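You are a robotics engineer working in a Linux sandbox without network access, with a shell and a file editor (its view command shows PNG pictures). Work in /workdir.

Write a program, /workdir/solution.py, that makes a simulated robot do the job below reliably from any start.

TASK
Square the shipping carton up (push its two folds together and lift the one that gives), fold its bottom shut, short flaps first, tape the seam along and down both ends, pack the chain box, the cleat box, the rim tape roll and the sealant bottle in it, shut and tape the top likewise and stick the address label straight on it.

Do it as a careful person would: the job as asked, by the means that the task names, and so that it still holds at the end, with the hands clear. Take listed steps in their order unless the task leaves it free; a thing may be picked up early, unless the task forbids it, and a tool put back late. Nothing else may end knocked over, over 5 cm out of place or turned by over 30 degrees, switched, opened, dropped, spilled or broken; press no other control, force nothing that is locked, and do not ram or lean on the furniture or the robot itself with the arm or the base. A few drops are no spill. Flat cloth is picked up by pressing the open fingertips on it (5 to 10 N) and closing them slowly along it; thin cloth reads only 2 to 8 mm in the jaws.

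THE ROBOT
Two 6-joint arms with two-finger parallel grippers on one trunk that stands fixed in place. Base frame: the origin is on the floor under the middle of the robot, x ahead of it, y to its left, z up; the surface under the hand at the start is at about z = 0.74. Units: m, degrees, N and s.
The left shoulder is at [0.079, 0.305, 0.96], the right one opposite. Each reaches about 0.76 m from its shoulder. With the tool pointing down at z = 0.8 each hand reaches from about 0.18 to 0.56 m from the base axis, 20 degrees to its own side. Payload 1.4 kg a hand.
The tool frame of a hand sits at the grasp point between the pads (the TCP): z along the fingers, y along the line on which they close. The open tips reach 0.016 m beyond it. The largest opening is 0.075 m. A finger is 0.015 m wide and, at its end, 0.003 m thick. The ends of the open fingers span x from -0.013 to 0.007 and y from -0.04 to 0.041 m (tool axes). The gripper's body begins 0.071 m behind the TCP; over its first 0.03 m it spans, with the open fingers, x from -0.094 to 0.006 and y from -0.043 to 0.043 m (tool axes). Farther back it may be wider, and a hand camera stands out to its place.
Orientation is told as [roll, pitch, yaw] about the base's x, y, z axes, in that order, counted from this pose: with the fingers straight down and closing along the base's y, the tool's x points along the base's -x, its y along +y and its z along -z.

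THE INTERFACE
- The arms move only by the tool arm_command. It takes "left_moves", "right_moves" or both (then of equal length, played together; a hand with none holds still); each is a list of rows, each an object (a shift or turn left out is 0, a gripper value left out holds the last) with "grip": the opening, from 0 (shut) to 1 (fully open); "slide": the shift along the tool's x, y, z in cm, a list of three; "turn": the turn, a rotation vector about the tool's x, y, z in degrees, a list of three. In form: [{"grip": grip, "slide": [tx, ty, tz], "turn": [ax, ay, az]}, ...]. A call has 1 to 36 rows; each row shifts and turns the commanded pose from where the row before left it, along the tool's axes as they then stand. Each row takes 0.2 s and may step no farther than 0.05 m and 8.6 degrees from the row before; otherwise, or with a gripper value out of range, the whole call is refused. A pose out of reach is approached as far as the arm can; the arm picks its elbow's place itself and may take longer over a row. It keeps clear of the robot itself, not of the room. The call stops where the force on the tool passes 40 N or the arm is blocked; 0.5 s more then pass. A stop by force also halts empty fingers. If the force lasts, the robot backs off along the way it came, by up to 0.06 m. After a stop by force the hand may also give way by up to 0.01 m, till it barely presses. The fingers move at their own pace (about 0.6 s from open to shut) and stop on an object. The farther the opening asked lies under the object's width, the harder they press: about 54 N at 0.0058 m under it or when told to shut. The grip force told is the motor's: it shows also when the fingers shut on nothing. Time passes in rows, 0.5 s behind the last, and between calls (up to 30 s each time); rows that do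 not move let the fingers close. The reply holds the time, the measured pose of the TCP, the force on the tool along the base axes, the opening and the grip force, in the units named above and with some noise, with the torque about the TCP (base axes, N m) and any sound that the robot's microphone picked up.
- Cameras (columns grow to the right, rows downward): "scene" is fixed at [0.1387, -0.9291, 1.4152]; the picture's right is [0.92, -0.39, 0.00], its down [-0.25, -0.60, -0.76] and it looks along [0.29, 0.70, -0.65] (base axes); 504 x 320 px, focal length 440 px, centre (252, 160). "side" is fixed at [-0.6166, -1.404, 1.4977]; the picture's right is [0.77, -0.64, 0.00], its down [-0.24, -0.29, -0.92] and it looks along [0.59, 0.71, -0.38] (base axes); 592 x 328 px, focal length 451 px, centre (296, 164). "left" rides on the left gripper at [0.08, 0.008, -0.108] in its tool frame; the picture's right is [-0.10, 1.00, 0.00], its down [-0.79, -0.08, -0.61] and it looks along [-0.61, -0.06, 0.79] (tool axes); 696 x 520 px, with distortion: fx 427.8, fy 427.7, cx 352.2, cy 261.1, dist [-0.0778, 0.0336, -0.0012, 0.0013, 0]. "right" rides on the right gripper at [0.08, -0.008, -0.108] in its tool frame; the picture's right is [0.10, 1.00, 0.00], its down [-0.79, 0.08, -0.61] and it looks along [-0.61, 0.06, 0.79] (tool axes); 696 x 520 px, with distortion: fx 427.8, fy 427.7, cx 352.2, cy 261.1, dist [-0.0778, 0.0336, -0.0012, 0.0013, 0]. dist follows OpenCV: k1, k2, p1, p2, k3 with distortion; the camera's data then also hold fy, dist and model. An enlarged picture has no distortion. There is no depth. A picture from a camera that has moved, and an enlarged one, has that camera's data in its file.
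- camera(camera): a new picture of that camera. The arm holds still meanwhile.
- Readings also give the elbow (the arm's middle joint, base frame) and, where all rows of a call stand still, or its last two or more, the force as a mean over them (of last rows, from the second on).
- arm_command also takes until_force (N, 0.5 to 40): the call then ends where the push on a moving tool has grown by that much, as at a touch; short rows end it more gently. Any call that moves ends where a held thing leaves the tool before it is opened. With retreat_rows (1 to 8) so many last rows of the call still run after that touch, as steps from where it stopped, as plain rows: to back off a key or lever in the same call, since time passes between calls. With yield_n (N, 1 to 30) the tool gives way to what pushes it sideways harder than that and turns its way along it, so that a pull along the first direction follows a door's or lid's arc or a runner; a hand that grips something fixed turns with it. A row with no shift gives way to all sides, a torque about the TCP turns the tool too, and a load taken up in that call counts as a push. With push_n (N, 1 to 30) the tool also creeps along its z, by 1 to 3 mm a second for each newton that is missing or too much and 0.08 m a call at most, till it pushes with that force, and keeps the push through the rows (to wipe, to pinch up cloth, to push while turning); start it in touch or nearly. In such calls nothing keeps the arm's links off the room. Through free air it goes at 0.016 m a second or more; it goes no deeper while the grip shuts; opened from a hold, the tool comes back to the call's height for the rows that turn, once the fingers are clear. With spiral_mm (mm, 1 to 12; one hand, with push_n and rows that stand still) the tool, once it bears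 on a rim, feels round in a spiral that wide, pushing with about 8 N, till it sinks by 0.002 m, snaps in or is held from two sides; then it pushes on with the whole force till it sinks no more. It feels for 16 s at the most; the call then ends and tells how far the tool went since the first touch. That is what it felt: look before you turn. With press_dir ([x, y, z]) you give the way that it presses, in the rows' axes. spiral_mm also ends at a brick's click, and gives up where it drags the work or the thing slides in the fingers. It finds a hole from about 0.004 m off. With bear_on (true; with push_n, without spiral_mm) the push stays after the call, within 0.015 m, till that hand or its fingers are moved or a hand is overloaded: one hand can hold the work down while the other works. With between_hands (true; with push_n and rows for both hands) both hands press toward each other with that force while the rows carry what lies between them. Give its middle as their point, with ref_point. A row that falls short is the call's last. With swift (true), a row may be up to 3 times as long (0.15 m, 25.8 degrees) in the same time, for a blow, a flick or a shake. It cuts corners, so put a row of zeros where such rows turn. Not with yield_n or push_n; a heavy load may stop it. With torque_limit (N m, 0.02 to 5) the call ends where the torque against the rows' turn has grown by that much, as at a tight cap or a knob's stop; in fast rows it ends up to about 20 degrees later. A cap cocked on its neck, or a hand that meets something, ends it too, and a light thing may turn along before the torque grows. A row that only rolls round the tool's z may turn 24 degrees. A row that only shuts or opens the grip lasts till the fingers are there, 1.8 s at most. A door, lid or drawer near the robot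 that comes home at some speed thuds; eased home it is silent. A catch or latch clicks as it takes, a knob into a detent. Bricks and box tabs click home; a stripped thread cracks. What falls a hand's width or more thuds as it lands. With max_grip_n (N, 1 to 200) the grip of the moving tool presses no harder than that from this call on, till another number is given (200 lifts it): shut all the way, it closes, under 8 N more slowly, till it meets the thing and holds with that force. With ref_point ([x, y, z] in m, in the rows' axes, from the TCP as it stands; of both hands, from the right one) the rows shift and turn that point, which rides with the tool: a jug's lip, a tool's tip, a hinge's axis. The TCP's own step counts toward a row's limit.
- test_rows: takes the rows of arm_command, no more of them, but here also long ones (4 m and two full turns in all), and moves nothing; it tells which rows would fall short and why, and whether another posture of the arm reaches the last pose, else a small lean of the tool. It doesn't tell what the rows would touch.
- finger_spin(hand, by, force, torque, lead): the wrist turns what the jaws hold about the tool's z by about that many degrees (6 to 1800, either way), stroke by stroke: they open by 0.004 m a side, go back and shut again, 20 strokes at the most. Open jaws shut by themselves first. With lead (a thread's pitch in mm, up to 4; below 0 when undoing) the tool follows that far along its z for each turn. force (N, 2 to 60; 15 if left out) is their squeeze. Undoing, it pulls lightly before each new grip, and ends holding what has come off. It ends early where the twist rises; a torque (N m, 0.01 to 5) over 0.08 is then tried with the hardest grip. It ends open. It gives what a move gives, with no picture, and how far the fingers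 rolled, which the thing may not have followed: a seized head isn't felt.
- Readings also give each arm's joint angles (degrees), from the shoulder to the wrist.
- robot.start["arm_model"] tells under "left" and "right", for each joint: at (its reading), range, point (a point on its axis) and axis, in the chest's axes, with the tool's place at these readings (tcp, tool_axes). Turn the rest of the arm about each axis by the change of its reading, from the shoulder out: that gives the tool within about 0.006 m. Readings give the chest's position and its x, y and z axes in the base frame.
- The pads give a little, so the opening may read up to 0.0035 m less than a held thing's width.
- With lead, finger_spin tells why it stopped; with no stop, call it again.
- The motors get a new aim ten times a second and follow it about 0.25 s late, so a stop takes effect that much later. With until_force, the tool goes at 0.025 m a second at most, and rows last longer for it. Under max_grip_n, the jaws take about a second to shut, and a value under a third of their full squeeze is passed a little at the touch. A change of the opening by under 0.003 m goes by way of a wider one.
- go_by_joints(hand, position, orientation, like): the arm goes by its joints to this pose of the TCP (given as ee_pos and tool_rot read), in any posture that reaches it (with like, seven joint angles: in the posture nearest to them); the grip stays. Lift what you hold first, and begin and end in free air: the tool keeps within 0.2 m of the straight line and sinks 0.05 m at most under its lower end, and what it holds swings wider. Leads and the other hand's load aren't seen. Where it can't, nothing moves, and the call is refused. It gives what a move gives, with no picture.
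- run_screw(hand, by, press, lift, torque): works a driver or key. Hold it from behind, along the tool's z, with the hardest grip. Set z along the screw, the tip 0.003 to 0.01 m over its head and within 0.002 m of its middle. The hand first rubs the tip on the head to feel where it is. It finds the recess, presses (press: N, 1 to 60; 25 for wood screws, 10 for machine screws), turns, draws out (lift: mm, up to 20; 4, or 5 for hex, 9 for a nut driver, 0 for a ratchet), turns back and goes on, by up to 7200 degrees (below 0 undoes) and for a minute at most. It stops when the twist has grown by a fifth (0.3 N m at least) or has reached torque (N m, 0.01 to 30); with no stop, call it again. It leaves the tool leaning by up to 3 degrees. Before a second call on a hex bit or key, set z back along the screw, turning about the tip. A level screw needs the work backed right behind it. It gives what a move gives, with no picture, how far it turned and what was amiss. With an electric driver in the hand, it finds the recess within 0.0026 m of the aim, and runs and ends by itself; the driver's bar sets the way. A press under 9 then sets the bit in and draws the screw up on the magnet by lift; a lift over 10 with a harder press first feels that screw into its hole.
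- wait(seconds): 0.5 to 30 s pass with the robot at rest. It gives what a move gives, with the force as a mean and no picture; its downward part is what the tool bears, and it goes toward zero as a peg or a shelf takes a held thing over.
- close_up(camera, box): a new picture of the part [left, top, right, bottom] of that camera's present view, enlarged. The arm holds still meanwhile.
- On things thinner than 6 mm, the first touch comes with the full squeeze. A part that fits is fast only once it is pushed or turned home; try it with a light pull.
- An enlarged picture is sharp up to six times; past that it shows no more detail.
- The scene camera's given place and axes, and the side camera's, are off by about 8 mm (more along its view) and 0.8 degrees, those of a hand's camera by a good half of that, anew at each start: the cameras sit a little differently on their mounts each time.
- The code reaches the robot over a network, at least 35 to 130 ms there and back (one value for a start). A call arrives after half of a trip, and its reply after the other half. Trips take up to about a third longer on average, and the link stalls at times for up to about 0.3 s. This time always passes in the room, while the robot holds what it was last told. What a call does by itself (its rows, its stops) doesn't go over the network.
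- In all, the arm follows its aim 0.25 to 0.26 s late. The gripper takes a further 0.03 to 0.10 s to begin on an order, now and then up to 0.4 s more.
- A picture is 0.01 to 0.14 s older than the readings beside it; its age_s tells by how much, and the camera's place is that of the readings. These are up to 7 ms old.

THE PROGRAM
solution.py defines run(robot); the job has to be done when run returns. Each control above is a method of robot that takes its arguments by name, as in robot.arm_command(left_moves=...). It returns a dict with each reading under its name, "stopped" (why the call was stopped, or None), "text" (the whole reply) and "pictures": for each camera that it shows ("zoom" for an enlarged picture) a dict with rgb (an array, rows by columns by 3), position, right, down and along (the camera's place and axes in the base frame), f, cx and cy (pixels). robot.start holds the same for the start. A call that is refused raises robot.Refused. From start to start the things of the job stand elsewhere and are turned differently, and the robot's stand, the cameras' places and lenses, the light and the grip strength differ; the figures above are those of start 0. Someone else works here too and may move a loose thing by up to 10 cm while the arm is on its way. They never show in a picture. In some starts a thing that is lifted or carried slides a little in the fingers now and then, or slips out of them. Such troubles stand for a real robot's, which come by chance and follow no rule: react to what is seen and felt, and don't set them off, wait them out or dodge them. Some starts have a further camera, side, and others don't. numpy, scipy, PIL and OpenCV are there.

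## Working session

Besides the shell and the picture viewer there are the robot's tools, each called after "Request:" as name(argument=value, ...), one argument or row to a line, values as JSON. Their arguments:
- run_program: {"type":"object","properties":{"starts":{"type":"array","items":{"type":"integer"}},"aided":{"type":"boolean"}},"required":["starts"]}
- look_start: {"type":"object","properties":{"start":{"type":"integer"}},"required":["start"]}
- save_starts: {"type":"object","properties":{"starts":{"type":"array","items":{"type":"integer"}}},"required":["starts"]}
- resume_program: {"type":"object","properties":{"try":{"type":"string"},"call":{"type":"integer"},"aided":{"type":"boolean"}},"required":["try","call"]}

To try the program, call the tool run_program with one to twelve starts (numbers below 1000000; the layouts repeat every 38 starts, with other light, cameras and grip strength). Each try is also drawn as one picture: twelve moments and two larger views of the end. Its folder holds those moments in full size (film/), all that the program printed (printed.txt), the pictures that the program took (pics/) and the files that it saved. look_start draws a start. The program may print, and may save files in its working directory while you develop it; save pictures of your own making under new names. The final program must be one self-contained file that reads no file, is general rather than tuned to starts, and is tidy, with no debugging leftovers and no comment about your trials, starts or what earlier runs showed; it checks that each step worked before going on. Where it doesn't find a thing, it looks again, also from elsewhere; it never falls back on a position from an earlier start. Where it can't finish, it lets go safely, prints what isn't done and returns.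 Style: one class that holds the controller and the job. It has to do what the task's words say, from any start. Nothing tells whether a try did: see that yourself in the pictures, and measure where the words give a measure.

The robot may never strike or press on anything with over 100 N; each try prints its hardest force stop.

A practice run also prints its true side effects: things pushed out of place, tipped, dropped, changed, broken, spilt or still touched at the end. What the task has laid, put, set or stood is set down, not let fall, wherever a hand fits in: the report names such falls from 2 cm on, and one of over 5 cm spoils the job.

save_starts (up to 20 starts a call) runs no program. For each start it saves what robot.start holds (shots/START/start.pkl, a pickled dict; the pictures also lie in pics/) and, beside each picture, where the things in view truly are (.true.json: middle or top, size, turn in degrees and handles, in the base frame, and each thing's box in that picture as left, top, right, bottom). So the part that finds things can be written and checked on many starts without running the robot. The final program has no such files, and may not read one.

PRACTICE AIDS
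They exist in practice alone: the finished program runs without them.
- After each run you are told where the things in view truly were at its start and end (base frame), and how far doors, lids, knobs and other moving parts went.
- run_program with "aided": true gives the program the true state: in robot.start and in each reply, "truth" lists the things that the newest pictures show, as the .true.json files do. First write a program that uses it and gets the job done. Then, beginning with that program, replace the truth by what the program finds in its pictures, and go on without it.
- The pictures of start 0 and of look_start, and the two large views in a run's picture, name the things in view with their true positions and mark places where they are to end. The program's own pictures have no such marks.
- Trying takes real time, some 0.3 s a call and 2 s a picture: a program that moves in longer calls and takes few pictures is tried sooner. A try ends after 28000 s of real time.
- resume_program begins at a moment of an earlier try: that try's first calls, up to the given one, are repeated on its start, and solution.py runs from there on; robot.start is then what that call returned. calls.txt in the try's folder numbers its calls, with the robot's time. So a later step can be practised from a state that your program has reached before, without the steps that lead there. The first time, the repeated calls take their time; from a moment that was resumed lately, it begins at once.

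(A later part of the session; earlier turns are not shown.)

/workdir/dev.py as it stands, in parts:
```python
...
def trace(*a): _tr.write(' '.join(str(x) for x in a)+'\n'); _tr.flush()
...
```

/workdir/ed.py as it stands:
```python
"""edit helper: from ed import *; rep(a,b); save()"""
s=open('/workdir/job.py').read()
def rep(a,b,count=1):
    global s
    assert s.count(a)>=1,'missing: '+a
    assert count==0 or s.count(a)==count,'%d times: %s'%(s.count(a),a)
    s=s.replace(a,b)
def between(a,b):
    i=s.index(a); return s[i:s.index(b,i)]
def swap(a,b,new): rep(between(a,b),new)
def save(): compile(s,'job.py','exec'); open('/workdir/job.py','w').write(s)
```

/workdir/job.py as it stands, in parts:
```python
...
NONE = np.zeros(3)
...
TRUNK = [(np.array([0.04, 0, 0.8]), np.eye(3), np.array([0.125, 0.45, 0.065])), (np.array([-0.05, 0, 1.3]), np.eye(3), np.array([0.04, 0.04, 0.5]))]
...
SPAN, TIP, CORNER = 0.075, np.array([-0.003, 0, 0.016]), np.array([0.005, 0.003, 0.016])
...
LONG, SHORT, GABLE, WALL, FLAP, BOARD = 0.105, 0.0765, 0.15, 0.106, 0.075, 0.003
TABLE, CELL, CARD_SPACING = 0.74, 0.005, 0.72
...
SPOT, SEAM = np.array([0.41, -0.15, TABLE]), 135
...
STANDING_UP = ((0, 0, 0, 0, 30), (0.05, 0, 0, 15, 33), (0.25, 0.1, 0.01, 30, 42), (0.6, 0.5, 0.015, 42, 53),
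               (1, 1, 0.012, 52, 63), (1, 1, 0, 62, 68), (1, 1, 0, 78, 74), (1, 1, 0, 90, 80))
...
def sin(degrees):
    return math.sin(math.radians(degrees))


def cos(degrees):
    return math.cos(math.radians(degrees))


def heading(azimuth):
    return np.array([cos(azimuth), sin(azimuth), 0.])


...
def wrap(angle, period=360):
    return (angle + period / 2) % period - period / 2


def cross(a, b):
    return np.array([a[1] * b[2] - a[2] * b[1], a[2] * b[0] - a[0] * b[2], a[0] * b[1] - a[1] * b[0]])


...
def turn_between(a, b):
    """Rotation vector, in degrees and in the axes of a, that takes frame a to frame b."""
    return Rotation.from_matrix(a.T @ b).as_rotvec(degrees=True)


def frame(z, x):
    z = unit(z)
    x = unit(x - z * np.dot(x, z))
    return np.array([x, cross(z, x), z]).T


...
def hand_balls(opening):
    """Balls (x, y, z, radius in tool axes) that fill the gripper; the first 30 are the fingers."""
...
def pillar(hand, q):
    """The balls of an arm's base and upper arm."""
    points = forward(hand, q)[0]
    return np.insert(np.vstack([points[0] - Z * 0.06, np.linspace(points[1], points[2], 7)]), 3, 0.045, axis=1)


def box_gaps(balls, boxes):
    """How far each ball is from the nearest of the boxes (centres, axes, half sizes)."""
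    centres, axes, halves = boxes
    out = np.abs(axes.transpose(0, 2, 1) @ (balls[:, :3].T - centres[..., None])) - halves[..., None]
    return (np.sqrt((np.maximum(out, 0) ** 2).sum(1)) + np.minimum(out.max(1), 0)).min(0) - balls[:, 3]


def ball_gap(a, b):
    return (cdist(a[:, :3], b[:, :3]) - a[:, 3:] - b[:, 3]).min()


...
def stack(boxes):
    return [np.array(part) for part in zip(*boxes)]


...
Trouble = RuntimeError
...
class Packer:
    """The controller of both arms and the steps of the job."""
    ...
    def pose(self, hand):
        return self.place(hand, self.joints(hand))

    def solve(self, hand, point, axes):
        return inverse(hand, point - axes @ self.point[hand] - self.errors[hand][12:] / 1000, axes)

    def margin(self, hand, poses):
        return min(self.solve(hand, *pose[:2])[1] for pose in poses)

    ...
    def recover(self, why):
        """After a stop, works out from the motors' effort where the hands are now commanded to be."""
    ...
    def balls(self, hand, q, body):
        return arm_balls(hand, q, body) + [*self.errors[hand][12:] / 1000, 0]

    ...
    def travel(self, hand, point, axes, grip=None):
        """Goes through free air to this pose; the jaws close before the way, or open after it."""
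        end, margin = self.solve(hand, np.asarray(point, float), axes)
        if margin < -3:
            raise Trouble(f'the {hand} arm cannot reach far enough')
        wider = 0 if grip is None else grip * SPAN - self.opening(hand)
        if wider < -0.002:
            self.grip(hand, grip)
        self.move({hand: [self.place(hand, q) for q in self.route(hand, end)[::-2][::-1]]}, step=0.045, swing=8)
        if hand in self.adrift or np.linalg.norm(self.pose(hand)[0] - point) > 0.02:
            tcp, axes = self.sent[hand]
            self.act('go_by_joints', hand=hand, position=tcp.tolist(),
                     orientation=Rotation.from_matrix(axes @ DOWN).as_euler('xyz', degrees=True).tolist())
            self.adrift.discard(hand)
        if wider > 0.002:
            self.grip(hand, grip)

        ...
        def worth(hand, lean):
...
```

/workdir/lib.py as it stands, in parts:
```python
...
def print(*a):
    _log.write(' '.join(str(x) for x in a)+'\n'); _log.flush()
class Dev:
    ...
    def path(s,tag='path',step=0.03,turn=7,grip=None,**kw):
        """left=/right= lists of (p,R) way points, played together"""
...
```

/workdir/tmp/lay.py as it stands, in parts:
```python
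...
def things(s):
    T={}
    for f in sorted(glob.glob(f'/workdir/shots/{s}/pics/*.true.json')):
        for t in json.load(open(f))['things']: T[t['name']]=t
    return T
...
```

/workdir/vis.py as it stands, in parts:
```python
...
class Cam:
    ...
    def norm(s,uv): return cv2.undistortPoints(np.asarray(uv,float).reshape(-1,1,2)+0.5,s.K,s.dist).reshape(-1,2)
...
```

```bash
cd /workdir && sed -n 1297,1432p job.py; awk '/^== 3/,/^== 5/' runs/083_start224/trace.txt | cut -c1-230 | head -60
```

```text
    def stand_up(self, lying):
        """Pinches the upper flap of the lying carton and stands the carton on the spot."""
        def way(side, first):
            poses = []
            for a, b, lift, tilt, pitch in STANDING_UP:
                along = heading(bearing + (SEAM - 90 - bearing) * b)
                axes = frame(along * cos(max(pitch, first)) - Z * sin(max(pitch, first)), cross(along, Z) * side)
                at = (start + (end - start) * a + along * (width * sin(tilt) - length * cos(tilt))
                      + Z * (lift + length * sin(tilt) + width * cos(tilt)))
                poses.append((at - (axes[:, 2] if tilt else along) * 0.048, axes))
            return [(poses[0][0] - poses[0][1][:, 2] * 0.06, poses[0][1]), *poses]

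        if abs(lying[7]) > 20:
            raise Trouble('the carton is not square')
        width, length, bearing = 2 * SHORT, lying[6] + WALL, wrap(lying[3] - 90)
        start, end = np.r_[lying[:2], TABLE + 0.001] - heading(lying[3]) * SHORT * sin(lying[7]), SPOT - heading(SEAM - 90) * SHORT
        self.rest('left')
        self.work_with('right', NONE)
        poses = max((way(side, first) for first in (30, 35, 40, 45) for side in (1, -1)), key=lambda w: min(self.margin('right', w), 8))
        self.travel('right', *poses[0], grip=0.8)
        self.check_unmoved('carton')
        self.go('right', *poses[1], step=0.012)
        self.grip('right', 0)
        self.things['carton'] = np.r_[SPOT, SEAM, 0, 0, lying[6:]]
        self.move({'right': poses[2:]}, step=0.015, swing=4)
        self.grip('right', 0.45)
        self.shift('right', -self.goal['right'][1][:, 2] * 0.055)
        self.work_with('right', TIP)

    def pinch_ends(self, stages):
        """Leads two fingertips on the carton's ends through stages (see pinch)."""
        def pinch(hand, lean, middle, seam, across, height, force, away=0.):
            out = heading(seam) * SIDE[hand]
            return (np.r_[middle[:2], TABLE + height] + heading(seam - 90) * across + out * (LONG + 0.004 + away),
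                    tool(seam, *lean), -out * force)

        ways = {hand: max(([pinch(hand, lean, *stage) for stage in ((*stages[0], 0.025), *stages)] for lean in PIVOT_LEANS[hand]),
                          key=lambda way: min(self.margin(hand, way), 2)) for hand in HANDS}
        self.rest('right')
        for hand in HANDS:
            self.travel(hand, *ways[hand][0][:2], grip=0)
        self.check_unmoved('carton')
        self.move(ways, step=0.007)

    def lay_down(self):
        """Takes the carton between two fingertips, off its middle, so that it swings onto its side as it is lifted."""
        top, seam = self.carton
        self.pinch_ends([(top, seam, *stage) for stage in LAYING_DOWN])
        self.things['carton'] = np.r_[(top + heading(seam - 90) * 0.093)[:2], TABLE + SHORT + BOARD / 2, seam, 0, -90, np.zeros(7)]

    def centre(self):
        """Takes the standing carton between two fingertips and sets it on its spot."""
        (top, seam), height = self.carton, self.things['carton'][6] + 0.075
        self.pinch_ends([*((top, seam, 0, height + up, force) for up, force in ((0, 0), (0, 6), (0.015, 6))),
                         *((SPOT, SEAM, 0, height + up, *rest) for up, *rest in ((0.015, 6), (0, 6), (0, 0), (0.01, 0, 0.03)))])
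        self.things['carton'] = np.r_[SPOT, SEAM, self.things['carton'][4:]]

    def hinge(self, hand, long):
        """Middle of the hinge of this hand's long or short flap, and the way outwards there."""
        top, seam = self.carton
        out = heading(seam - 90 * long) * SIDE[hand]
        return top - Z * 0.004 * (not long) + out * (SHORT if long else LONG), out

    def on_flap(self, hand, long, angle, force=0., away=0., radius=0.057):
        """Pose and force of a fingertip on the outside of this hand's long or short flap."""
        seam = self.carton[1]
        hinge, out = self.hinge(hand, long)
        along, normal = Z * cos(angle) - out * sin(angle), out * cos(angle) + Z * sin(angle)
        aside = heading(seam - 90) * 0.005 * (not long)
        axes = tool(seam, *blend((LONG_LEANS if long else SHORT_LEANS)[hand], angle))
        return hinge + aside + along * radius + normal * (BOARD / 2 + proud(axes, normal) + away), axes, -normal * force

    def fold(self, long, hands, last):
        """Folds flaps step by step, pushing as hard as they need. A hand without a flap backs the wall across from it."""
        flaps, backers = [9 + FLAPS.index((hand, long)) for hand in hands], set(HANDS) - set(hands)
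        first, extra = min(self.things['carton'][flaps]), dict.fromkeys(hands, 0)
        self.rest('right')
        for hand in HANDS:
            angle, radius = (0, -0.012) if hand in backers else (first, 0.057)
            self.travel(hand, *self.on_flap(hand, long, angle, 0, 0.017, radius)[:2], grip=0)
        self.check_unmoved('carton')
        for angle in (first, *(angle for angle in (0, 10, 20, 29, *np.linspace(40, last, last // 14)) if angle > first + 5)):
            usual = (6.5 if long else 4.7) * min((angle - first) / 22, 1)
            for _ in range(6):
                ways = {hand: [self.on_flap(hand, long, angle, usual + extra[hand])] for hand in hands}
                for backer in backers:
                    out = self.hinge(backer, long)[1]
                    ways[backer] = [self.on_flap(backer, long, 0, max(ways[hands[0]][0][2] @ out, 0), radius=-0.012)]
                self.move(ways, step=0.008)
                lags = []
                for hand in hands:
                    lag, missing = self.lag(hand, self.on_flap(hand, long, angle, 1)[2])
                    extra[hand] = np.clip(extra[hand] + missing, -min(usual, 2), 7 * (angle > first))
                    lags.append(lag)
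                if max(lags) < 0.005 + 0.005 * (angle > (75 if long else 125)) or angle == first:
                    break
            else:
                if angle > last - 15:
                    break
                if long and angle < 30:
                    self.things['carton'][9:11] = 75
                raise Trouble('a flap does not give')
            self.things['carton'][flaps] = max(first, 0.55 * angle)
        self.call('wait', seconds=9)
        rest = self.things['carton'][flaps] = 0.6 * last
        self.move({hand: [*(self.on_flap(hand, long, rest + (last - rest) * a, usual * a) for a in (0.75, 0.5, 0.25, 0)),
                          self.on_flap(hand, long, rest - 8, away=0.01)] for hand in hands}, step=0.012)
        for backer in backers:
            self.go(backer, *self.on_flap(backer, long, 0, away=0.025, radius=0)[:2])

    def ready(self, folded=0):
        """Sees to it that the carton stands on its spot with so many of its upper flaps folded, and gives its pose."""
        for turn_number in range(9):
            pose = self.look_at_carton()
            short, long = pose[9:11], pose[11:]
            if pose[5]:
                self.stand_up(pose)
            elif turn_number < 3 and (np.linalg.norm(pose[:2] - SPOT[:2]) > 0.04 or abs(wrap(pose[3] - SEAM)) > 10):
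                self.centre()
            elif folded > 0 and min(short) < 80 and max(long) < 30:
                self.fold(False, HANDS if np.ptp(short) < 15 else [HANDS[short.argmin()]], 153)
            elif folded > 2 and min(long) < 40:
                self.fold(True, [HANDS[int(long[0] >= 40)]], 86)
            else:
                return pose
        raise Trouble('the carton does not stay as it is left')

    def turn_over(self):
        for _ in range(3):
            if not self.ready()[6]:
                return
            self.lay_down()
        raise Trouble('the carton does not turn over')

    # ---- the goods ----

== 3 stand it on its head [call 166, t 423, real 524, cpu 100]
   [172] found carton 4v 0.93/461 u0.4 [453 -32 819] 96 [-1 0 0 -1 -2 -3] err [1 1 0] 0.1
   !! TROUBLE  ['ready:1413', 'stand_up:1316', 'travel:660', 'move:539', 'act:547']
   [176] at |l [53 576 982] e[0 0 0] a0 F[-1 1 0] w75 |r [176 -61 925] e[0 0 0] a0 F[-1 0 1] w60
        bB=0 fB=0 lB=0 rB=-0 bT=0 lT=0 bW=89 lW=91 rW=91 ([335, -45, 742], -84.0, 0)
Trying to stand it on its head: the arms stopped: out of reach
   [177] let_go:1947 |l [58 570 982] e[5 -6 0] a2 F[-1 1 1] w75 |r [175 -62 924] e[0 -1 -2] a0 F[0 0 0] w60
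   [180] back_off:1942 |r [177 -64 972] e[2 -2 -2] a0 F[-4 -1 1] w60
   resync left None
   resync right None
   [192] found carton 4v 0.88/422 u0.5 [452 -34 819] 96 [-2 0 0 0 -4 -1] err [1 0 1] -0.4
   !! TROUBLE  ['ready:1413', 'stand_up:1316', 'travel:660', 'move:539', 'act:547']
   [197] at |l [51 581 979] e[0 0 0] a0 F[0 0 1] w75 |r [174 -64 923] e[0 0 0] a0 F[-1 0 0] w60
        bB=0 fB=0 lB=0 rB=-0 bT=0 rT=-0 bW=89 lW=91 rW=91 ([335, -45, 742], -84.0, 0)
Trying to stand it on its head: the arms stopped: out of reach
   [198] let_go:1947 |l [50 581 978] e[-1 0 -1] a0 F[0 0 1] w75 |r [175 -65 925] e[1 -1 2] a1 F[0 0 0] w60
   resync left None
   resync right None
   [215] found carton 4v 0.83/433 u0.6 [451 -30 819] 97 [-2 0 -1 0 -3 -1] err [0 1 0] 0.7
   [220] stand_up:1316 |r [174 -61 924] e[2 -2 0] a3 F[-2 1 3] w60
   [224] check_unmoved carton 4v 0.79/229 u1.1 [451 -32 819] 96 [-2 0 -1 -1 -4 -1] err [0 0 1] 0.0
   [225] stand_up:1318 |r [224 -55 894] e[1 -2 0] a3 F[1 2 2] w60
   [227] stand_up:1321 |r [461 -118 971] e[2 -16 3] a2 F[0 1 1] w2
   [229] stand_up:1323 |r [455 -121 1009] e[4 -12 -13] a3 F[-2 1 5] w34
   [237] found carton 4v 0.84/429 u0.4 [398 -153 739] 133 [10 2 1 0 3 1] err [5 -2 -2] -0.4
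        bB=1 fB=0 lB=0 rB=-0 fT=1 lT=0 bW=103 lW=77 rW=77 ([339, -190, 869], -47.0, 90)
== 4 fold the short bottom flaps [call 237, t 596, real 626, cpu 109]
   [241] fold:1376 |l [311 -55 974] e[-1 1 0] a0 F[0 0 0] l0 r-0 b1 f0
   [243] fold:1376 |r [485 -259 960] e[-4 -12 -14] a3 F[0 0 1] l0 r-0 b1 f0
   [247] check_unmoved carton 4v 0.82/363 u0.4 [398 -153 739] 132 [11 2 1 -2 3 1] err [4 1 -2] -0.5
   [248] fold:1385 |l [325 -67 974] e[1 0 0] a0 F[0 0 0] |r [477 -247 961] e[-1 -12 -13] a3 F[0 0 1] l0 r-0 b1 f0
   [249] fold:1385 |l [332 -74 974] e[0 2 0] a0 F[2 -2 -1] |r [465 -238 962] e[-5 -11 -13] a3 F[-1 2 0] l7 r8 b1 f0
   [250] fold:1385 |l [337 -81 972] e[-2 3 0] a1 F[4 -4 -2] |r [456 -232 960] e[-7 -14 -13] a4 F[-2 4 -2] l15 r15 b-1 f-1
   [251] fold:1385 |l [343 -90 969] e[-2 1 0] a0 F[4 -4 -3] |r [456 -229 959] e[-1 -17 -11] a3 F[-3 4 -2] l27 r18 b-2 f-4
   [252] fold:1385 |l [344 -92 968] e[-2 -1 -1] a0 F[4 -4 -3] |r [454 -227 958] e[-2 -16 -12] a3 F[-4 5 -2] l29 r20 b-2 f-4
   [253] fold:1385 |l [349 -98 964] e[-4 1 1] a1 F[5 -5 -6] |r [450 -229 951] e[1 -25 -12] a4 F[-4 6 -3] l38 r24 b-3 f-8
   [254] fold:1385 |l [350 -99 963] e[-3 0 1] a0 F[5 -6 -6] |r [448 -227 950] e[-1 -23 -14] a4 F[-4 6 -3] l40 r29 b-5 f-8
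   [255] fold:1385 |l [354 -104 960] e[-5 2 6] a1 F[6 -6 -11] |r [448 -222 948] e[6 -26 -6] a3 F[-4 6 -7] l47 r36 b-7 f-11
   [256] fold:1385 |l [355 -105 959] e[-4 1 5] a1 F[6 -7 -11] |r [446 -219 946] e[4 -23 -8] a3 F[-4 7 -7] l50 r41 b-8 f-12
   [257] fold:1385 |l [355 -105 959] e[-4 1 5] a1 F[6 -7 -11] |r [446 -218 945] e[3 -22 -9] a3 F[-5 7 -8] l50 r44 b-10 f-12
   [258] fold:1385 |l [355 -105 958] e[-4 1 5] a1 F[6 -7 -11] |r [445 -217 944] e[3 -21 -10] a3 F[-5 7 -8] l50 r46 b-10 f-12
   [259] fold:1385 |l [355 -105 958] e[-4 1 5] a1 F[6 -7 -11] |r [445 -217 943] e[3 -21 -11] a3 F[-5 7 -8] l50 r47 b-10 f-12
   [260] fold:1385 |l [355 -105 958] e[-4 1 5] a1 F[6 -7 -11] |r [445 -217 943] e[3 -21 -11] a3 F[-5 7 -8] l50 r47 b-10 f-12
   !! TROUBLE  ['ready:1417', 'fold:1398']
   [260] at |l [355 -105 958] e[-4 1 5] a1 F[6 -7 -11] |r [445 -217 943] e[3 -21 -11] a3 F[-5 7 -8]
        bB=-10 fB=-12 lB=50 rB=47 lT=0 rT=-0 bW=103 lW=77 rW=77 ([338, -185, 869], -48.0, 90)
Trying to fold the short bottom flaps: a flap does not give
   [261] let_go:1947 |l [357 -102 959] e[2 3 1] a1 F[0 0 0] |r [448 -227 942] e[3 -10 -2] a2 F[0 1 -1]
   [262] back_off:1942 |l [352 -97 977] e[-3 8 -11] a2 F[0 0 1]
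   [263] back_off:1942 |l [355 -104 1014] e[0 1 -4] a0 F[-1 1 1]
   [264] back_off:1942 |l [356 -104 1050] e[1 1 2] a0 F[0 0 0]
   [265] back_off:1942 |r [441 -228 963] e[-4 -12 -11] a3 F[0 0 1]
   [266] back_off:1942 |r [443 -228 993] e[-2 -12 -10] a2 F[-1 0 1]
   [267] back_off:1942 |r [444 -228 1022] e[-1 -11 -12] a2 F[-1 0 2]
   [280] found carton 4v 0.94/470 u0.3 [393 -147 739] 129 [5 1 26 25 -3 0] err [4 0 -2] -0.6
   [284] fold:1376 |l [331 -64 979] e[-2 3 1] a0 F[0 -1 -1] l26 r24 b-2 f-2
   [286] fold:1376 |r [460 -238 969] e[-2 -14 -10] a3 F[0 1 0] l26 r24 b-2 f-2
   [290] check_unmoved carton 4v 0.87/402 u0.3 [394 -149 739] 129 [5 1 26 25 -2 0] err [4 -2 -2] -0.8
   [291] fold:1385 |l [340 -76 971] e[-3 2 0] a0 F[0 0 -1] |r [451 -223 960] e[-1 -11 -11] a3 F[0 0 1] l26 r24 b-2 f-2
   [292] fold:1385 |l [350 -87 961] e[-2 3 -1] a0 F[2 -2 -3] |r [439 -213 954] e[-4 -13 -10] a3 F[-1 2 -2] l40 r36 b-2 f-2
```

```bash
cd /workdir && ls runs/083_start224 | head -30; sed -n '174,178p;219,222p' runs/083_start224/calls.txt | cut -c1-300; grep -n 'TRUNK\|^STANDING_UP' -A2 job.py | head -40; cat > tmp/tv.py <<'E'
import re,glob,numpy as np
for run in('082','083'):
    src=open(f'tmp/job_{run}.py').read().split('\n'); out=[]
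    for d in sorted(glob.glob(f'runs/{run}_*')):
        for l in open(d+'/trace.txt'):
            m=re.match(r'\s+\[(\d+)\] (\w+):(\d+) \|(\w) \[.*?\] e\[(.*?)\] a(\d+)',l)
            if m and 'travel(' in src[int(m[3])-1]:
                out.append((np.linalg.norm([int(x) for x in m[5].split()]),int(m[6]),d[-3:],m[1],m[2],m[4]))
    e=np.array([o[0] for o in out]); a=np.array([o[1] for o in out])
    print(run,len(out),np.percentile(e,[50,90,99]),np.bincount(a))
    print([(round(o[0]),*o[1:]) for o in out if o[0]>10 or o[1]>1])
E
python3 tmp/tv.py
```

```text
bare.png
calls.txt
film
film.png
finds.pkl
log.txt
pics
printed.txt
sight404.png
solution.py
start.pkl
state0.pkl
state1.pkl
state2.pkl
state3.pkl
state4.pkl
state5.pkl
state6.pkl
state7.pkl
trace.txt
views.pkl
174 437.8 s arm_command
175 443.7 s arm_command
176 445.3 s wait
177 446.1 s arm_command
178 446.9 s arm_command
219 564.5 s arm_command
220 566.4 s arm_command
221 566.5 s camera
222 566.7 s camera
32:TRUNK = [(np.array([0.04, 0, 0.8]), np.eye(3), np.array([0.125, 0.45, 0.065])), (np.array([-0.05, 0, 1.3]), np.eye(3), np.array([0.04, 0.04, 0.5]))]
33-DOWN = np.diag([-1., 1, -1])
34-SPAN, TIP, CORNER = 0.075, np.array([-0.003, 0, 0.016]), np.array([0.005, 0.003, 0.016])
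--
55:STANDING_UP = ((0, 0, 0, 0, 30), (0.05, 0, 0, 15, 33), (0.25, 0.1, 0.01, 30, 42), (0.6, 0.5, 0.015, 42, 53),
56-               (1, 1, 0.012, 52, 63), (1, 1, 0, 62, 68), (1, 1, 0, 78, 74), (1, 1, 0, 90, 80))
57-# Laying down: the fingertips' place across the seam, their height, their squeeze and their distance from the walls.
--
590:        trunk = [(centre + offset, axes, half) for centre, axes, half in TRUNK]
591-        return stack(self.fixtures + trunk + [box for name, pose in self.things.items() if name not in but for box in bounds(name, pose)])
592-
082 702 [3.60555128 6.164414   9.27307776] [356 344   2]
[(11, 2, '202', '481', 'put', 'r'), (13, 1, '215', '841', 'put', 'r'), (10, 1, '218', '1230', 'peel_label', 'l'), (5, 2, '221', '334', 'put', 'r')]
083 184 [ 3.31662479  6.164414   18.86796226] [102  73   1   8]
[(3, 3, '224', '220', 'stand_up', 'r'), (19, 3, '224', '243', 'fold', 'r'), (17, 3, '224', '286', 'fold', 'r'), (9, 3, '224', '320', 'fold', 'r'), (10, 3, '224', '354', 'fold', 'r'), (19, 2, '224', '386', 'take', 'r'), (19, 3, '224', '394', 'pass_yard', 'r'), (16, 3, '224', '400', 'sight_roller', 'r'), (21, 3, '224', '448', 'pass_yard', 'r'), (13, 1, '225', '372', 'put', 'r')]
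```

```bash
cd /workdir && cat > tmp/su.py <<'E'
from off import *
import job,glob
np.set_printoptions(precision=3,suppress=True,linewidth=200)
def load(run,i):
    P=Packer.__new__(Packer); P.__dict__.update(pickle.load(open(f'runs/{run}/state{i}.pkl','rb'))); return P
def way(lying,side,first,back=.06):
    width, length, bearing = 2 * SHORT, lying[6] + WALL, wrap(lying[3] - 90)
    start, end = np.r_[lying[:2], TABLE + 0.001] - heading(lying[3]) * SHORT * sin(lying[7]), SPOT - heading(SEAM - 90) * SHORT
    poses = []
    for a, b, lift, tilt, pitch in STANDING_UP:
        along = heading(bearing + (SEAM - 90 - bearing) * b)
        axes = frame(along * cos(max(pitch, first)) - Z * sin(max(pitch, first)), cross(along, Z) * side)
        at = (start + (end - start) * a + along * (width * sin(tilt) - length * cos(tilt)) + Z * (lift + length * sin(tilt) + width * cos(tilt)))
        poses.append((at - (axes[:, 2] if tilt else along) * 0.048, axes))
    return [(poses[0][0] - poses[0][1][:, 2] * back, poses[0][1]), *poses]
rows=[]
for d in sorted(glob.glob('runs/08[023]_*')+glob.glob('runs/079_*')):
    r=d[5:]
    try: fs=[f for f in loads(d+'/finds.pkl') if f['name']=='carton']
    except NameError:
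        def loads(path):
            out=[]
            with open(path,'rb') as f:
                while True:
                    try: out.append(pickle.load(f))
                    except EOFError: return out
        fs=[f for f in loads(d+'/finds.pkl') if f['name']=='carton']
    if not fs: continue
    P=load(r,3); lying=[f for f in fs][1]['things']['carton']
    if not lying[5]: lying=fs[0]['guesses'][0]
    P.point={'right':NONE,'left':TIP}
    ws=[(first,side,way(lying,side,first)) for first in (30,35,40,45) for side in (1,-1)]
    first,side,w=max(ws,key=lambda w:min(P.margin('right',w[2]),8))
    q,m=P.solve('right',*w[0]); P.cargo={'right':np.zeros((0,4))}
    b=P.balls('right',q,hand_balls(.06)); 
    g=[box_gaps(b,stack([t])).min()*1000 for t in TRUNK]
    rows.append((w[0][0][0],r,first,side,w[0][0],np.round(q),round(m),round(P.margin('right',w)),np.round(g),round(1000*ball_gap(b[:len(hand_balls(.06))+3],pillar('right',q)))))
for r in sorted(rows,key=lambda r:r[0])[:14]: print(*r[1:])
E
./py tmp/su.py; sed -n '/^def hand_balls/,/^def box_gaps/p' job.py | head -60; grep -n '^LOW\|^ARM_BALLS' -A1 job.py
```

```text
083_start224 30 1 [ 0.173 -0.06   0.924] [ 97.  10. 128.  44. 150.   3.] 28 3 [ 22. -10.] 55
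079_start148 30 1 [ 0.175 -0.094  0.924] [ 99.   3. 136.  45. 150.   4.] 28 4 [ 23. -10.] 27
082_start221 30 1 [ 0.224 -0.143  0.924] [ 78. -10. 147.  26. 148. -20.] 28 1 [35. 64.] 15
079_start128 30 1 [ 0.236 -0.131  0.924] [ 82. -23. 158.  10. 143. -41.] 17 3 [33. 72.] 41
083_start229 30 1 [ 0.246 -0.05   0.924] [ 82.  24. 109.  58. 149.  12.] 29 4 [43. 72.] 95
080_start153 30 1 [ 0.251 -0.046  0.924] [ 80.  25. 106.  60. 149.  13.] 28 4 [45. 78.] 101
082_start220 30 1 [ 0.263 -0.136  0.924] [ 76. -11. 151.  13. 146. -31.] 24 3 [44. 98.] 50
082_start214 30 1 [ 0.264 -0.147  0.924] [ 72.  -6. 143.  25. 148. -21.] 30 3 [ 48. 101.] 42
083_start214 30 1 [ 0.265 -0.133  0.924] [ 72.   2. 135.  33. 149. -12.] 29 3 [49. 98.] 53
080_start106 30 1 [ 0.269 -0.135  0.924] [ 75. -10. 151.  13. 146. -31.] 24 3 [ 48. 102.] 54
080_start100 30 1 [ 0.27  -0.146  0.924] [ 71.  -4. 142.  25. 148. -20.] 30 4 [ 50. 105.] 47
082_start212 30 1 [ 0.277 -0.104  0.924] [ 72.  13. 121.  48. 150.   3.] 28 3 [ 57. 106.] 82
082_start202 30 1 [ 0.282 -0.13   0.924] [ 74.  -2. 144.  18. 148. -24.] 30 5 [ 56. 112.] 66
080_start158 30 1 [ 0.284 -0.113  0.924] [ 73.  -5. 145.  11. 145. -34.] 30 4 [ 57. 109.] 78
def hand_balls(opening):
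    """Balls (x, y, z, radius in tool axes) that fill the gripper; the first 30 are the fingers."""
    balls = []
    for s in (1, -1):
        y = s * opening / 2
        balls += [np.linspace([0.001, y + s * 0.005, -0.004, 0.004], [-0.006, y + s * 0.012, -0.065, 0.012], 5),
                  np.linspace([-0.03, y + s * 0.005, 0, 0.004], [-0.088, y + s * 0.012, -0.055, 0.012], 6),
                  [[-0.04, y + s * 0.012, -0.05, 0.012]], [[x, y + s * 0.002, z, 0.002] for x, z in ((0.003, 0.014), (-0.009, 0.014), (-0.017, 0.008))]]
    balls += [np.linspace([-0.012, y, -0.075, 0.016], [-0.083, y, -0.075, 0.016], 4) for y in (-0.03, 0, 0.03)]
    balls += [np.linspace([-0.046, 0, -0.11, 0.031], [-0.046, 0, -0.18, 0.031], 3), [[-0.085, 0, -0.098, 0.016]],
              np.linspace([0, 0, -0.124, 0.007], [0.06, 0, -0.124, 0.007], 4), [[0.085, 0, -0.121, 0.02]]]
    return np.vstack(balls)


def arm_balls(hand, q, held):
    """The balls of the hand (held, in tool axes), the wrist and the forearm in the base frame."""
    points, joint_axes, tcp, axes = forward(hand, q)
    balls = np.concatenate([held, ARM_BALLS])
    balls[:len(held), :3] = tcp + held[:, :3] @ axes.T
    balls[len(held):, :3] = points[4] + ARM_BALLS[:, :3] @ [SIDE[hand] * joint_axes[4], points[3] - points[4], points[2] - points[3]]
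    return balls


def pillar(hand, q):
    """The balls of an arm's base and upper arm."""
    points = forward(hand, q)[0]
    return np.insert(np.vstack([points[0] - Z * 0.06, np.linspace(points[1], points[2], 7)]), 3, 0.045, axis=1)


def box_gaps(balls, boxes):
22:LOW = np.array([-148., -88, 2, -88, 2, -118])
23-HIGH = np.array([173., 118, 175, 88, 178, 118])
--
30:ARM_BALLS = np.array([[0.04, 0, 0, 0.035], [0.068, 0, 0, 0.035], *([0, 1, share / 5, 0.045] for share in range(6))])
31-# The plate that carries the arms, and the mast on it: centre, axes, half sizes.
```

```bash
cd /workdir && cat >> tmp/su.py <<'E'
print(np.unique([r[2] for r in rows],return_counts=True))
for r in sorted(rows,key=lambda r:r[0])[:2]:
    d='runs/'+r[1]; P=load(r[1],3); lying=[f for f in loads(d+'/finds.pkl') if f['name']=='carton'][1]['things']['carton']; P.point={'right':NONE,'left':TIP}
    for first in(30,35,40,45):
        for back in(.06,.045,.03):
            w=way(lying,1,first,back); print(r[1],first,back,round(P.margin('right',w)),[round(P.fit('right',[p],hand_balls(.06),stack(TRUNK[1:]))) for p in w[:4]])
E
./py tmp/su.py | tail -25; grep -c 'out of reach' runs/079_start148/log.txt;  awk '/^== 3/,/^== 4/' runs/079_start148/trace.txt | cut -c1-200
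```

```text
(array([30, 35, 40]), array([34,  5,  5]))
083_start224 30 0.06 3 [-10, 25, 32, 46]
083_start224 30 0.045 3 [3, 25, 32, 46]
083_start224 30 0.03 3 [16, 25, 32, 46]
083_start224 35 0.06 3 [1, 31, 34, 46]
083_start224 35 0.045 3 [13, 31, 34, 46]
083_start224 35 0.03 3 [25, 31, 34, 46]
083_start224 40 0.06 3 [13, 36, 39, 46]
083_start224 40 0.045 3 [24, 36, 39, 46]
083_start224 40 0.03 3 [35, 36, 39, 46]
083_start224 45 0.06 3 [26, 40, 44, 49]
083_start224 45 0.045 3 [36, 40, 44, 49]
083_start224 45 0.03 3 [40, 40, 44, 49]
079_start148 30 0.06 4 [-10, 26, 33, 42]
079_start148 30 0.045 4 [7, 26, 33, 42]
079_start148 30 0.03 4 [24, 26, 33, 42]
079_start148 35 0.06 4 [4, 28, 35, 42]
079_start148 35 0.045 4 [20, 28, 35, 42]
079_start148 35 0.03 4 [30, 28, 35, 42]
079_start148 40 0.06 4 [19, 30, 40, 42]
079_start148 40 0.045 4 [33, 30, 40, 42]
079_start148 40 0.03 4 [34, 30, 40, 42]
079_start148 45 0.06 4 [34, 32, 44, 45]
079_start148 45 0.045 4 [37, 32, 44, 45]
079_start148 45 0.03 4 [36, 32, 44, 45]
0
== 3 stand it on its head [call 132, t 309, real 311, cpu 34]
   [139] found carton 4v 0.83/472 u0.4 [454 -59 817] 97 [-1 1 -2 -3 -1 0] err [2 1 -2] 0.4
   [144] stand_up:1297 |r [176 -93 923] e[1 1 -1] a0 F[-3 -1 1] w60
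   [148] check_unmoved carton 4v 0.82/199 u0.8 [452 -60 817] 98 [0 1 -1 -2 -1 0] err [0 2 -2] 0.6
   [149] stand_up:1299 |r [227 -85 895] e[1 2 1] a0 F[-1 0 0] w60
   [151] stand_up:1302 |r [457 -105 974] e[-2 -3 6] a1 F[1 1 -2] w3
   [153] stand_up:1304 |r [451 -107 1024] e[0 1 1] a0 F[0 0 -1] w34
   [161] found carton 4v 0.85/423 u0.3 [401 -153 739] 135 [7 1 2 -2 2 2] err [4 -3 -2] 0.3
        bB=1 fB=0 lB=0 rB=-0 fT=0 lT=0 bW=99 lW=81 rW=81 ([347, -194, 869], -45.0, 90)
== 4 fold the short bottom flaps [call 161, t 378, real 364, cpu 38]
```

```bash
cd /workdir && cat > e1.py <<'E'
from ed import *
rep("""        if hand in self.adrift or np.linalg.norm(self.pose(hand)[0] - point) > 0.02:
            tcp, axes = self.sent[hand]
""","""        at, turned = self.pose(hand)
        if hand in self.adrift or np.linalg.norm(at - point) > 0.016 or np.linalg.norm(turn_between(turned, axes)) > 2.2:
            tcp, axes = self.sent[hand]
""")
rep("""        if abs(lying[7]) > 20:
            raise Trouble('the carton is not square')
""","""        def worth(poses):
            balls = self.balls('right', self.solve('right', *poses[0])[0], hand_balls(0.06))
            return min(self.margin('right', poses), 8, box_gaps(balls, stack(TRUNK)).min() * 1000 - 8)

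        if abs(lying[7]) > 20:
            raise Trouble('the carton is not square')
""")
rep("for side in (1, -1)), key=lambda w: min(self.margin('right', w), 8))","for side in (1, -1)), key=worth)")
save()
E
python3 e1.py; ./py tmp/dry.py 4 24 34; sed -n '/^    def back_off/,$p' job.py; awk '/^== 6/,0' runs/082_start214/log.txt | cut -c1-200 | head -30
```

```text
24 28s cpu 309s sim lri(0.24,0.02) lse(0.24,0.12) lcl(0.31,0.28) nudge+0.03 | 
34 16s cpu 259s sim lse(0.38,0.16) nudge-0.03 | make room:rJ4@travel 1; stcu:rtrail -14
    def back_off(self, hand):
        """Opens the jaws if they pinch something, and draws the hand back and up; out of the carton, straight up."""
        point, axes, _ = self.goal[hand]
        ways = [Z * 0.05]
        if hand not in self.held and not (hand == 'left' and self.laying):
            self.unload(hand)
            ways.insert(0, -axes[:, 2] * 0.04)
            if self.reading[hand + '_grasp_force'] > 3 and self.opening(hand) > 0.001:
                self.grip(hand, self.opening(hand) / SPAN + 0.2)
        if 'carton' in self.things and (np.abs((point - self.carton[0]) @ turn(Z, self.carton[1]))[:2] < [LONG, SHORT]).all():
            ways = [Z * 0.03] * int((self.carton[0][2] + FLAP + 0.07 - point[2]) / 0.03)
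        for by in ways:
            if self.margin(hand, [(self.goal[hand][0] + by, axes)]) > 2:
                with contextlib.suppress(Trouble):
                    self.shift(hand, by, step=0.015)

    def let_go(self):
        """Eases off, puts back what the hands hold and takes them away."""
        with contextlib.suppress(Trouble):
            self.move({hand: [self.pose(hand)] for hand in HANDS}, step=0.01)
        for hand in HANDS:
            self.back_off(hand)
        for hand in sorted(HANDS, key=lambda hand: hand in self.held):
            if hand in self.held:
                self.put_back(hand)
            self.rest(hand)

    def steps(self):
        short, long = functools.partial(self.ready, 2), functools.partial(self.ready, 4)
        return [('look over the table', self.survey), ('make room', self.clear), ('square the carton up', self.square),
                ('stand it on its head', self.ready), ('fold the short bottom flaps', short), ('fold the long bottom flaps', long),
                ('tape the bottom', self.tape), ('turn the carton over', self.turn_over),
                *((f'pack the {name}', functools.partial(self.pack, name)) for name in GOODS),
                ('fold the short top flaps', short), ('fold the long top flaps', long), ('tape the top', self.tape),
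                ('stick the label on', self.label)]

    def attempt(self, title, step):
        """Tries a step a few times, clearing up after each failure; tells whether it is done."""
        for self.failures in range(6):
            try:
                if self.failures:
                    self.let_go()
                    self.find_lost()
                step()
                return True
            except MISHAPS as trouble:
                print(f'Trying to {title}: {trouble}')
        return False

    def run(self):
        steps = self.steps()
        while steps and self.attempt(*steps[0]):
            steps.pop(0)
        for _ in range(3):
            with contextlib.suppress(*MISHAPS):
                self.let_go()
                break
        self.undone += [title for title, _ in steps]
        print('Not done: ' + ', '.join(self.undone) if self.undone else 'The carton is packed, taped and labelled.')


def run(robot):
    Packer(robot).run()
== 6 tape the bottom [call 361, t 752, real 1110, cpu 140]
   [367] found tape gun 3v 0.98/218 u0.4 [447 -623 769] 11  err [3 1 0] 0.6
   take right tape gun [385, -652, 753] open 75 worth 2.6
   [370] glance tape gun 1v 1.00/100 u0.6 [446 -625 769] 11  err [3 0 0] 0.6
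   [370] glance tape gun 1v 1.00/100 u0.6 [446 -625 769] 11  err [3 -1 0] 0.6
   !! TROUBLE  ['tape:1802', 'lay_strip:1742', 'sight_roller:1665', 'travel:652', 'move:531', 'act:539']
   [382] at |l [387 -125 946] e[0 0 0] a0 F[0 -1 -3] w53 |r [516 -520 886] e[0 0 0] a0 F[1 1 -1]
        bB=73 fB=74 lB=93 rB=93 fT=2 lT=0 bW=93 lW=87 rW=87 ([376, -213, 869], -43.0, 90)
Trying to tape the bottom: the arms stopped: stopped in row 23 (right hand): the held thing left the tool; the commanded pose is now the measured one
   resync left None
   resync right None
   [398] MISSED tape gun 3v 0.26/299 u0.7 [580 -500 769] 140  err [-8 -6 -20] -3.7 tilt 90
   [400] MISSED tape gun 4v 0.25/359 u0.7 [580 -501 769] 141  err [-8 -7 -20] -3.2 tilt 90
   [400] MISSED tape gun 2v 0.26/136 u1.1 [585 -501 769] 141  err [-3 -6 -20] -2.8 tilt 90
   [404] MISSED tape gun 7v 0.23/625 u0.6 [580 -501 769] 141  err [-8 -6 -20] -3.4 tilt 90
   [406] MISSED tape gun 8v 0.20/736 u0.6 [580 -501 769] 141  err [-8 -7 -20] -3.1 tilt 90
   [406] MISSED tape gun 4v 0.20/315 u1.1 [576 -510 769] 146  err [-12 -15 -20] 1.7 tilt 90
Trying to tape the bottom: the tape gun is not to be found
   [413] MISSED tape gun 3v 0.27/301 u0.7 [578 -503 769] 142  err [-9 -9 -20] -2.1 tilt 90
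   [415] MISSED tape gun 4v 0.28/362 u0.6 [578 -503 769] 142  err [-10 -9 -20] -2.0 tilt 90
   [415] MISSED tape gun 2v 0.29/129 u1.5 [583 -502 769] 142  err [-5 -7 -20] -2.2 tilt 90
   [419] MISSED tape gun 7v 0.24/624 u0.6 [579 -503 769] 142  err [-9 -9 -20] -2.2 tilt 90
   [421] MISSED tape gun 8v 0.22/692 u0.6 [578 -503 769] 142  err [-9 -9 -20] -2.0 tilt 90
   [421] MISSED tape gun 4v 0.18/265 u1.5 [585 -501 769] 142  err [-2 -6 -20] -2.0 tilt 90
Trying to tape the bottom: the tape gun is not to be found
   [429] MISSED tape gun 3v 0.39/242 u1.4 [592 -483 769] 129  err [4 11 -20] -15.4 tilt 90
   [431] MISSED tape gun 4v 0.22/314 u1.0 [584 -501 769] 139  err [-3 -7 -20] -5.2 tilt 90
   [431] MISSED tape gun 2v 0.35/133 u1.5 [587 -502 769] 138  err [-1 -7 -20] -5.8 tilt 90
   [435] MISSED tape gun 7v 0.22/568 u0.6 [579 -501 769] 141  err [-8 -7 -20] -3.5 tilt 90
   [437] MISSED tape gun 8v 0.20/637 u0.7 [583 -501 769] 139  err [-5 -7 -20] -5.0 tilt 90
```

```bash
cd /workdir && sed -n '/^    def put(/,/^    def view_of/p' job.py | head -70; sed -n '/^    def look_for/,/^    def check_unmoved/p' job.py; sed -n '380,384p' runs/082_start214/calls.txt
```

```text
    def put(self, hand, point, axes, over=0.06, leeway=0.035):
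        """Sets down what the hand holds, coming in from over this pose, and draws back. If the hand is held up by more than the
        leeway, something is in the way; with none given, the thing has tilted in the jaws and is let swing level."""
        def above(up):
            """The pose this far above, leaning outwards by what the wrist cannot bend."""
            q = self.solve(hand, point + Z * up, axes)[0]
            return point + Z * up, turn(forward(hand, q)[1][3], -0.6 * max(q[3] - HIGH[3] + 7, 0)) @ axes

        grasp = self.held[hand]
        self.work_with(hand, TIP)
        self.travel(hand, *above(over))
        self.settle(hand)
        for up in np.linspace(over, 0.015, int(over / 0.04) + 1)[1:]:
            self.go(hand, *above(up), self.goal[hand][2], step=0.012)
            if np.linalg.norm(self.pose(hand)[0] - self.goal[hand][0]) > (leeway or 0.02):
                if leeway:
                    raise Trouble(f'something is in the way of the {grasp.name}')
                self.grip(hand, 0, 8)
        self.settle(hand)
        self.shift(hand, -Z * 0.015, step=0.006)
        self.unload(hand)
        self.move({hand: [self.goal[hand]]}, step=0.01, grip={hand: (self.opening(hand) + grasp.play) / SPAN})
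        self.move({hand: [above(over * 0.6), above(over)] if grasp.name in GOODS else [(point - axes[:, 2] * 0.08, axes)]}, step=0.012)

    def put_back(self, hand):
        grasp = self.held[hand]
        self.put(hand, *(grasp.home or grasp.pose), leeway=None)

    def unload(self, hand):
        """Notes that the hand holds nothing any more, and that what it held is somewhere below."""
        if hand in self.held:
            grasp, (point, axes) = self.held.pop(hand), self.pose(hand)
            middle = point + axes @ (grasp.load[1] - self.point[hand])
            turned = azimuth(axes[:, 1]) - azimuth(grasp.pose[1][:, 1])
            self.things[grasp.name] = np.r_[middle[:2], grasp.lying[2], grasp.lying[3] + turned, grasp.lying[4:]]
            self.lost.add(grasp.name)
        self.load[hand], self.cargo[hand] = (0, NONE), np.zeros((0, 4))

    # ---- seeing ----

    def camera_place(self, view, errors=None):
        errors = self.errors[view.camera] if errors is None else errors
        if view.joints is None:
            return view.position + errors[6:9] / 1000, spin(errors[9:12]) @ view.axes
        _, _, tcp, axes = forward(view.camera, view.joints + errors[:6])
        return tcp + errors[12:] / 1000 + axes @ (view.position + errors[6:9] / 1000), axes @ spin(errors[9:12]) @ view.axes

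    def view_of(self, camera, picture):
    def look_for(self, name, guesses=None, swing=180):
        """Finds a thing that may have moved, from more and more places."""
        guesses, views = guesses or postures(name, self.things[name]), []
        points = solids(name, guesses[0])[0]
        points = points[::len(points) // 30 + 1]
        hands = ['right'] if name == 'tape gun' else HANDS if 'carton' in name else [HANDS[bool(guesses[0][1] < -0.1)]]
        for hand in set(HANDS) - set(hands):
            self.rest(hand)
        for attempt in range(4):
            around = points + (points - guesses[0][:3]) * [1, 1, 0] * attempt * 0.04 / np.abs(points - guesses[0][:3]).max()
            for hand in hands:
                views += self.peer(hand, around, views, name)
            if attempt % 2 == 0:
                views += self.overviews(around)
            for some in [views] + [[view for view in views if view.camera in HANDS]] * (attempt % 2):
                if some and self.find(name, some, guesses, 0.12 + 0.1 * attempt, swing):
                    return self.things[name]
        raise Trouble(f'the {name} is not to be found')

    def shows_inside(self, name):
        """Whether one of the goods shows in the open carton, from one of a few places."""
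        top, seam = self.carton
        floor = top + block((-0.07, 0, 0.07), (-0.04, 0, 0.04), [0.04 - WALL]) @ turn(Z, seam).T
        rim, views = top + block((-LONG, LONG), (-SHORT, SHORT), [0]) @ turn(Z, seam).T, []
        for _ in range(3):
            views += self.peer('right', floor, views)
            for view in views[-1:]:
                place, window = self.camera_place(view), np.zeros_like(view.free)
                paint(window, pixels(view, place, rim), 1)
                shown = (cv2.blur(colour_map(view, SHAPES[name][0]), (5, 5)) > 0.25) & (window * view.free > 0)
                if shown.sum() * (np.linalg.norm(place[0] - floor.mean(0)) / view.focal[0]) ** 2 > 0.00015:
                    return True
        return False

    def find_lost(self):
        """Finds what has left the hands, on the table or else in the carton, where it counts as packed."""
        for name in sorted(self.lost):
            near = name in GOODS and 'carton' in self.things and np.linalg.norm((self.things[name] - self.things['carton'][:6])[:2]) < 0.18
            if near and self.shows_inside(name):
                del self.things[name]
                self.lost.discard(name)
            else:
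                self.look_for(name)

    def glance(self, name, hand):
        """Finds a thing once more from where the hand is about to take it, and gives that as a turn and a shift of the hand."""
        before, views, aside = self.things[name], [self.picture(hand)], 0.012 * heading(azimuth(self.goal[hand][1][:, 1]))
        fit, *others = (self.refine(name, before + np.r_[aside * way, NONE], doubt_of(name, before) / 4, views) for way in (0, 1, -1))
        fit = max([fit, *(other for other in others if other.share > fit.share + 0.1)], key=lambda fit: fit.share)
        if fit.share < 0.5 and fit.visible > 15:
            raise Trouble(f'the {name} is not where it was')
        after = self.things[name] = fit.pose
        turned = turn(Z, after[3] - before[3])
        return lambda point, axes: (np.r_[after[:2], before[2]] + turned @ (point - before[:3]), turned @ axes)

    def check_unmoved(self, name):
380 807.2 s arm_command
381 812.7 s arm_command
382 814.3 s wait
383 815.2 s arm_command
384 816.2 s arm_command
```

```bash
cd /workdir && cat > solution.py <<'E'
import sys; sys.path.insert(0,'/workdir')
from dev import *
class D(Dev):
    begun=False
    def tape(s):
        if not s.begun:
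            s.begun=True
            s.recover(''); s.things['tape gun']=np.array([.55,-.50,.769,110,0,0]); s.lost.add('tape gun')
            raise Trouble('the gun has slipped')
        super().tape()
def run(robot):
    D(robot,resume=('082_start214',6),tries=4,last=6).run()
E
```

```text
(no output)
```

Request:
resume_program(
  try="082_start214",
  call=382,
  aided=true,
)

```text
start 214: the program ran to its end; ended at 874 s after 29 calls; force stops 0; side effects: none; picture: runs/084_start214/film.png
truly, at the start (base frame, m): shipping carton middle [0.426, -0.169, 0.742], turned -96.0 degrees; chain box middle [0.337, 0.177, 0.754], turned 16.0 degrees; shipping carton inside top [0.379, -0.163, 0.818], turned -96.0 degrees; cleat box middle [0.427, 0.009, 0.753], turned 27.0 degrees; rim tape roll middle [0.33, 0.013, 0.753], turned 147.0 degrees; sealant bottle middle [0.274, -0.069, 0.777], turned 41.0 degrees; address label middle [0.526, 0.061, 0.815], turned -95.0 degrees; shipping carton front bottom flap middle [0.335, -0.158, 0.742], turned to 0.0 degrees (shut 90.0, open 0.0); shipping carton left bottom flap middle [0.342, -0.129, 0.748], turned to 0.0 degrees (shut 90.0, open 0.0); shipping carton back bottom flap middle [0.318, -0.307, 0.751], turned to 0.0 degrees (shut 90.0, open 0.0); shipping carton left wall middle [0.429, -0.139, 0.748], turned to 2.0 degrees (shut 90.0, open 0.0); shipping carton back wall middle [0.409, -0.317, 0.751], turned to 178.0 degrees (shut 90.0, open 0.0); shipping carton right bottom flap middle [0.319, -0.338, 0.744], turned to -0.0 degrees (shut 90.0, open 0.0); pad pin middle [0.415, 0.298, 0.766], turned 14.0 degrees; shipping carton right wall middle [0.406, -0.348, 0.744], turned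 to 2.0 degrees (shut 90.0, open 0.0); shipping carton left top flap middle [0.516, -0.148, 0.748], turned to 0.0 degrees (shut 90.0, open 0.0)
truly, at the end (base frame, m): shipping carton middle [0.376, -0.213, 0.869], turned -43.0 degrees; chain box middle [0.337, 0.177, 0.754], turned 16.0 degrees; shipping carton inside top [0.428, -0.157, 0.916], turned -43.0 degrees; cleat box middle [0.565, 0.198, 0.753], turned -90.0 degrees; rim tape roll middle [0.285, 0.06, 0.753], turned 147.0 degrees; sealant bottle middle [0.467, 0.179, 0.777], turned 26.0 degrees; address label middle [0.526, 0.061, 0.815], turned -95.0 degrees; shipping carton right wall middle [0.509, -0.232, 0.869], turned to 87.4 degrees (shut 90.0, open 0.0); shipping carton right bottom flap middle [0.482, -0.205, 0.916], turned to 92.8 degrees (shut 90.0, open 0.0); shipping carton front bottom flap middle [0.397, -0.191, 0.945], turned to 53.3 degrees (shut 90.0, open 0.0); red tape gun middle [0.603, -0.496, 0.789], turned 144.0 degrees; shipping carton right top flap middle [0.509, -0.232, 0.782], turned to -0.0 degrees (shut 90.0, open 0.0); shipping carton front top flap middle [0.377, -0.212, 0.778], turned to 1.7 degrees (shut 90.0, open 0.0); shipping carton back bottom flap middle [0.465, -0.128, 0.945], turned to 53.1 degrees (shut 90.0, open 0.0); shipping carton left bottom flap middle [0.38, -0.113, 0.916], turned to 93.4 degrees (shut 90.0, open 0.0); shipping carton back wall middle [0.486, -0.105, 0.869], turned to 92.6 degrees (shut 90.0, open 0.0)
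truly, parts that move: shipping carton front bottom flap turns from 90 (shut) to 0 (open) degrees: 0 at the start, -3.1 to 90.4 on the way, 53.3 at the end; shipping carton left bottom flap turns from 90 (shut) to 0 (open) degrees: 0 at the start, 0 to 154.7 on the way, 93.4 at the end; shipping carton back bottom flap turns from 90 (shut) to 0 (open) degrees: 0 at the start, -22.5 to 90.4 on the way, 53.1 at the end; shipping carton left wall turns from 90 (shut) to 0 (open) degrees: 2 at the start, 2 to 135 on the way, 87.4 at the end; shipping carton back wall turns from 90 (shut) to 0 (open) degrees: 178 at the start, 45 to 178 on the way, 92.6 at the end; shipping carton right bottom flap turns from 90 (shut) to 0 (open) degrees: -0 at the start, -0 to 153.6 on the way, 92.8 at the end; shipping carton right wall turns from 90 (shut) to 0 (open) degrees: 2 at the start, 2 to 135 on the way, 87.4 at the end; shipping carton left top flap turns from 90 (shut) to 0 (open) degrees: 0 at the start, 0 to 0 on the way, 0 at the end
```

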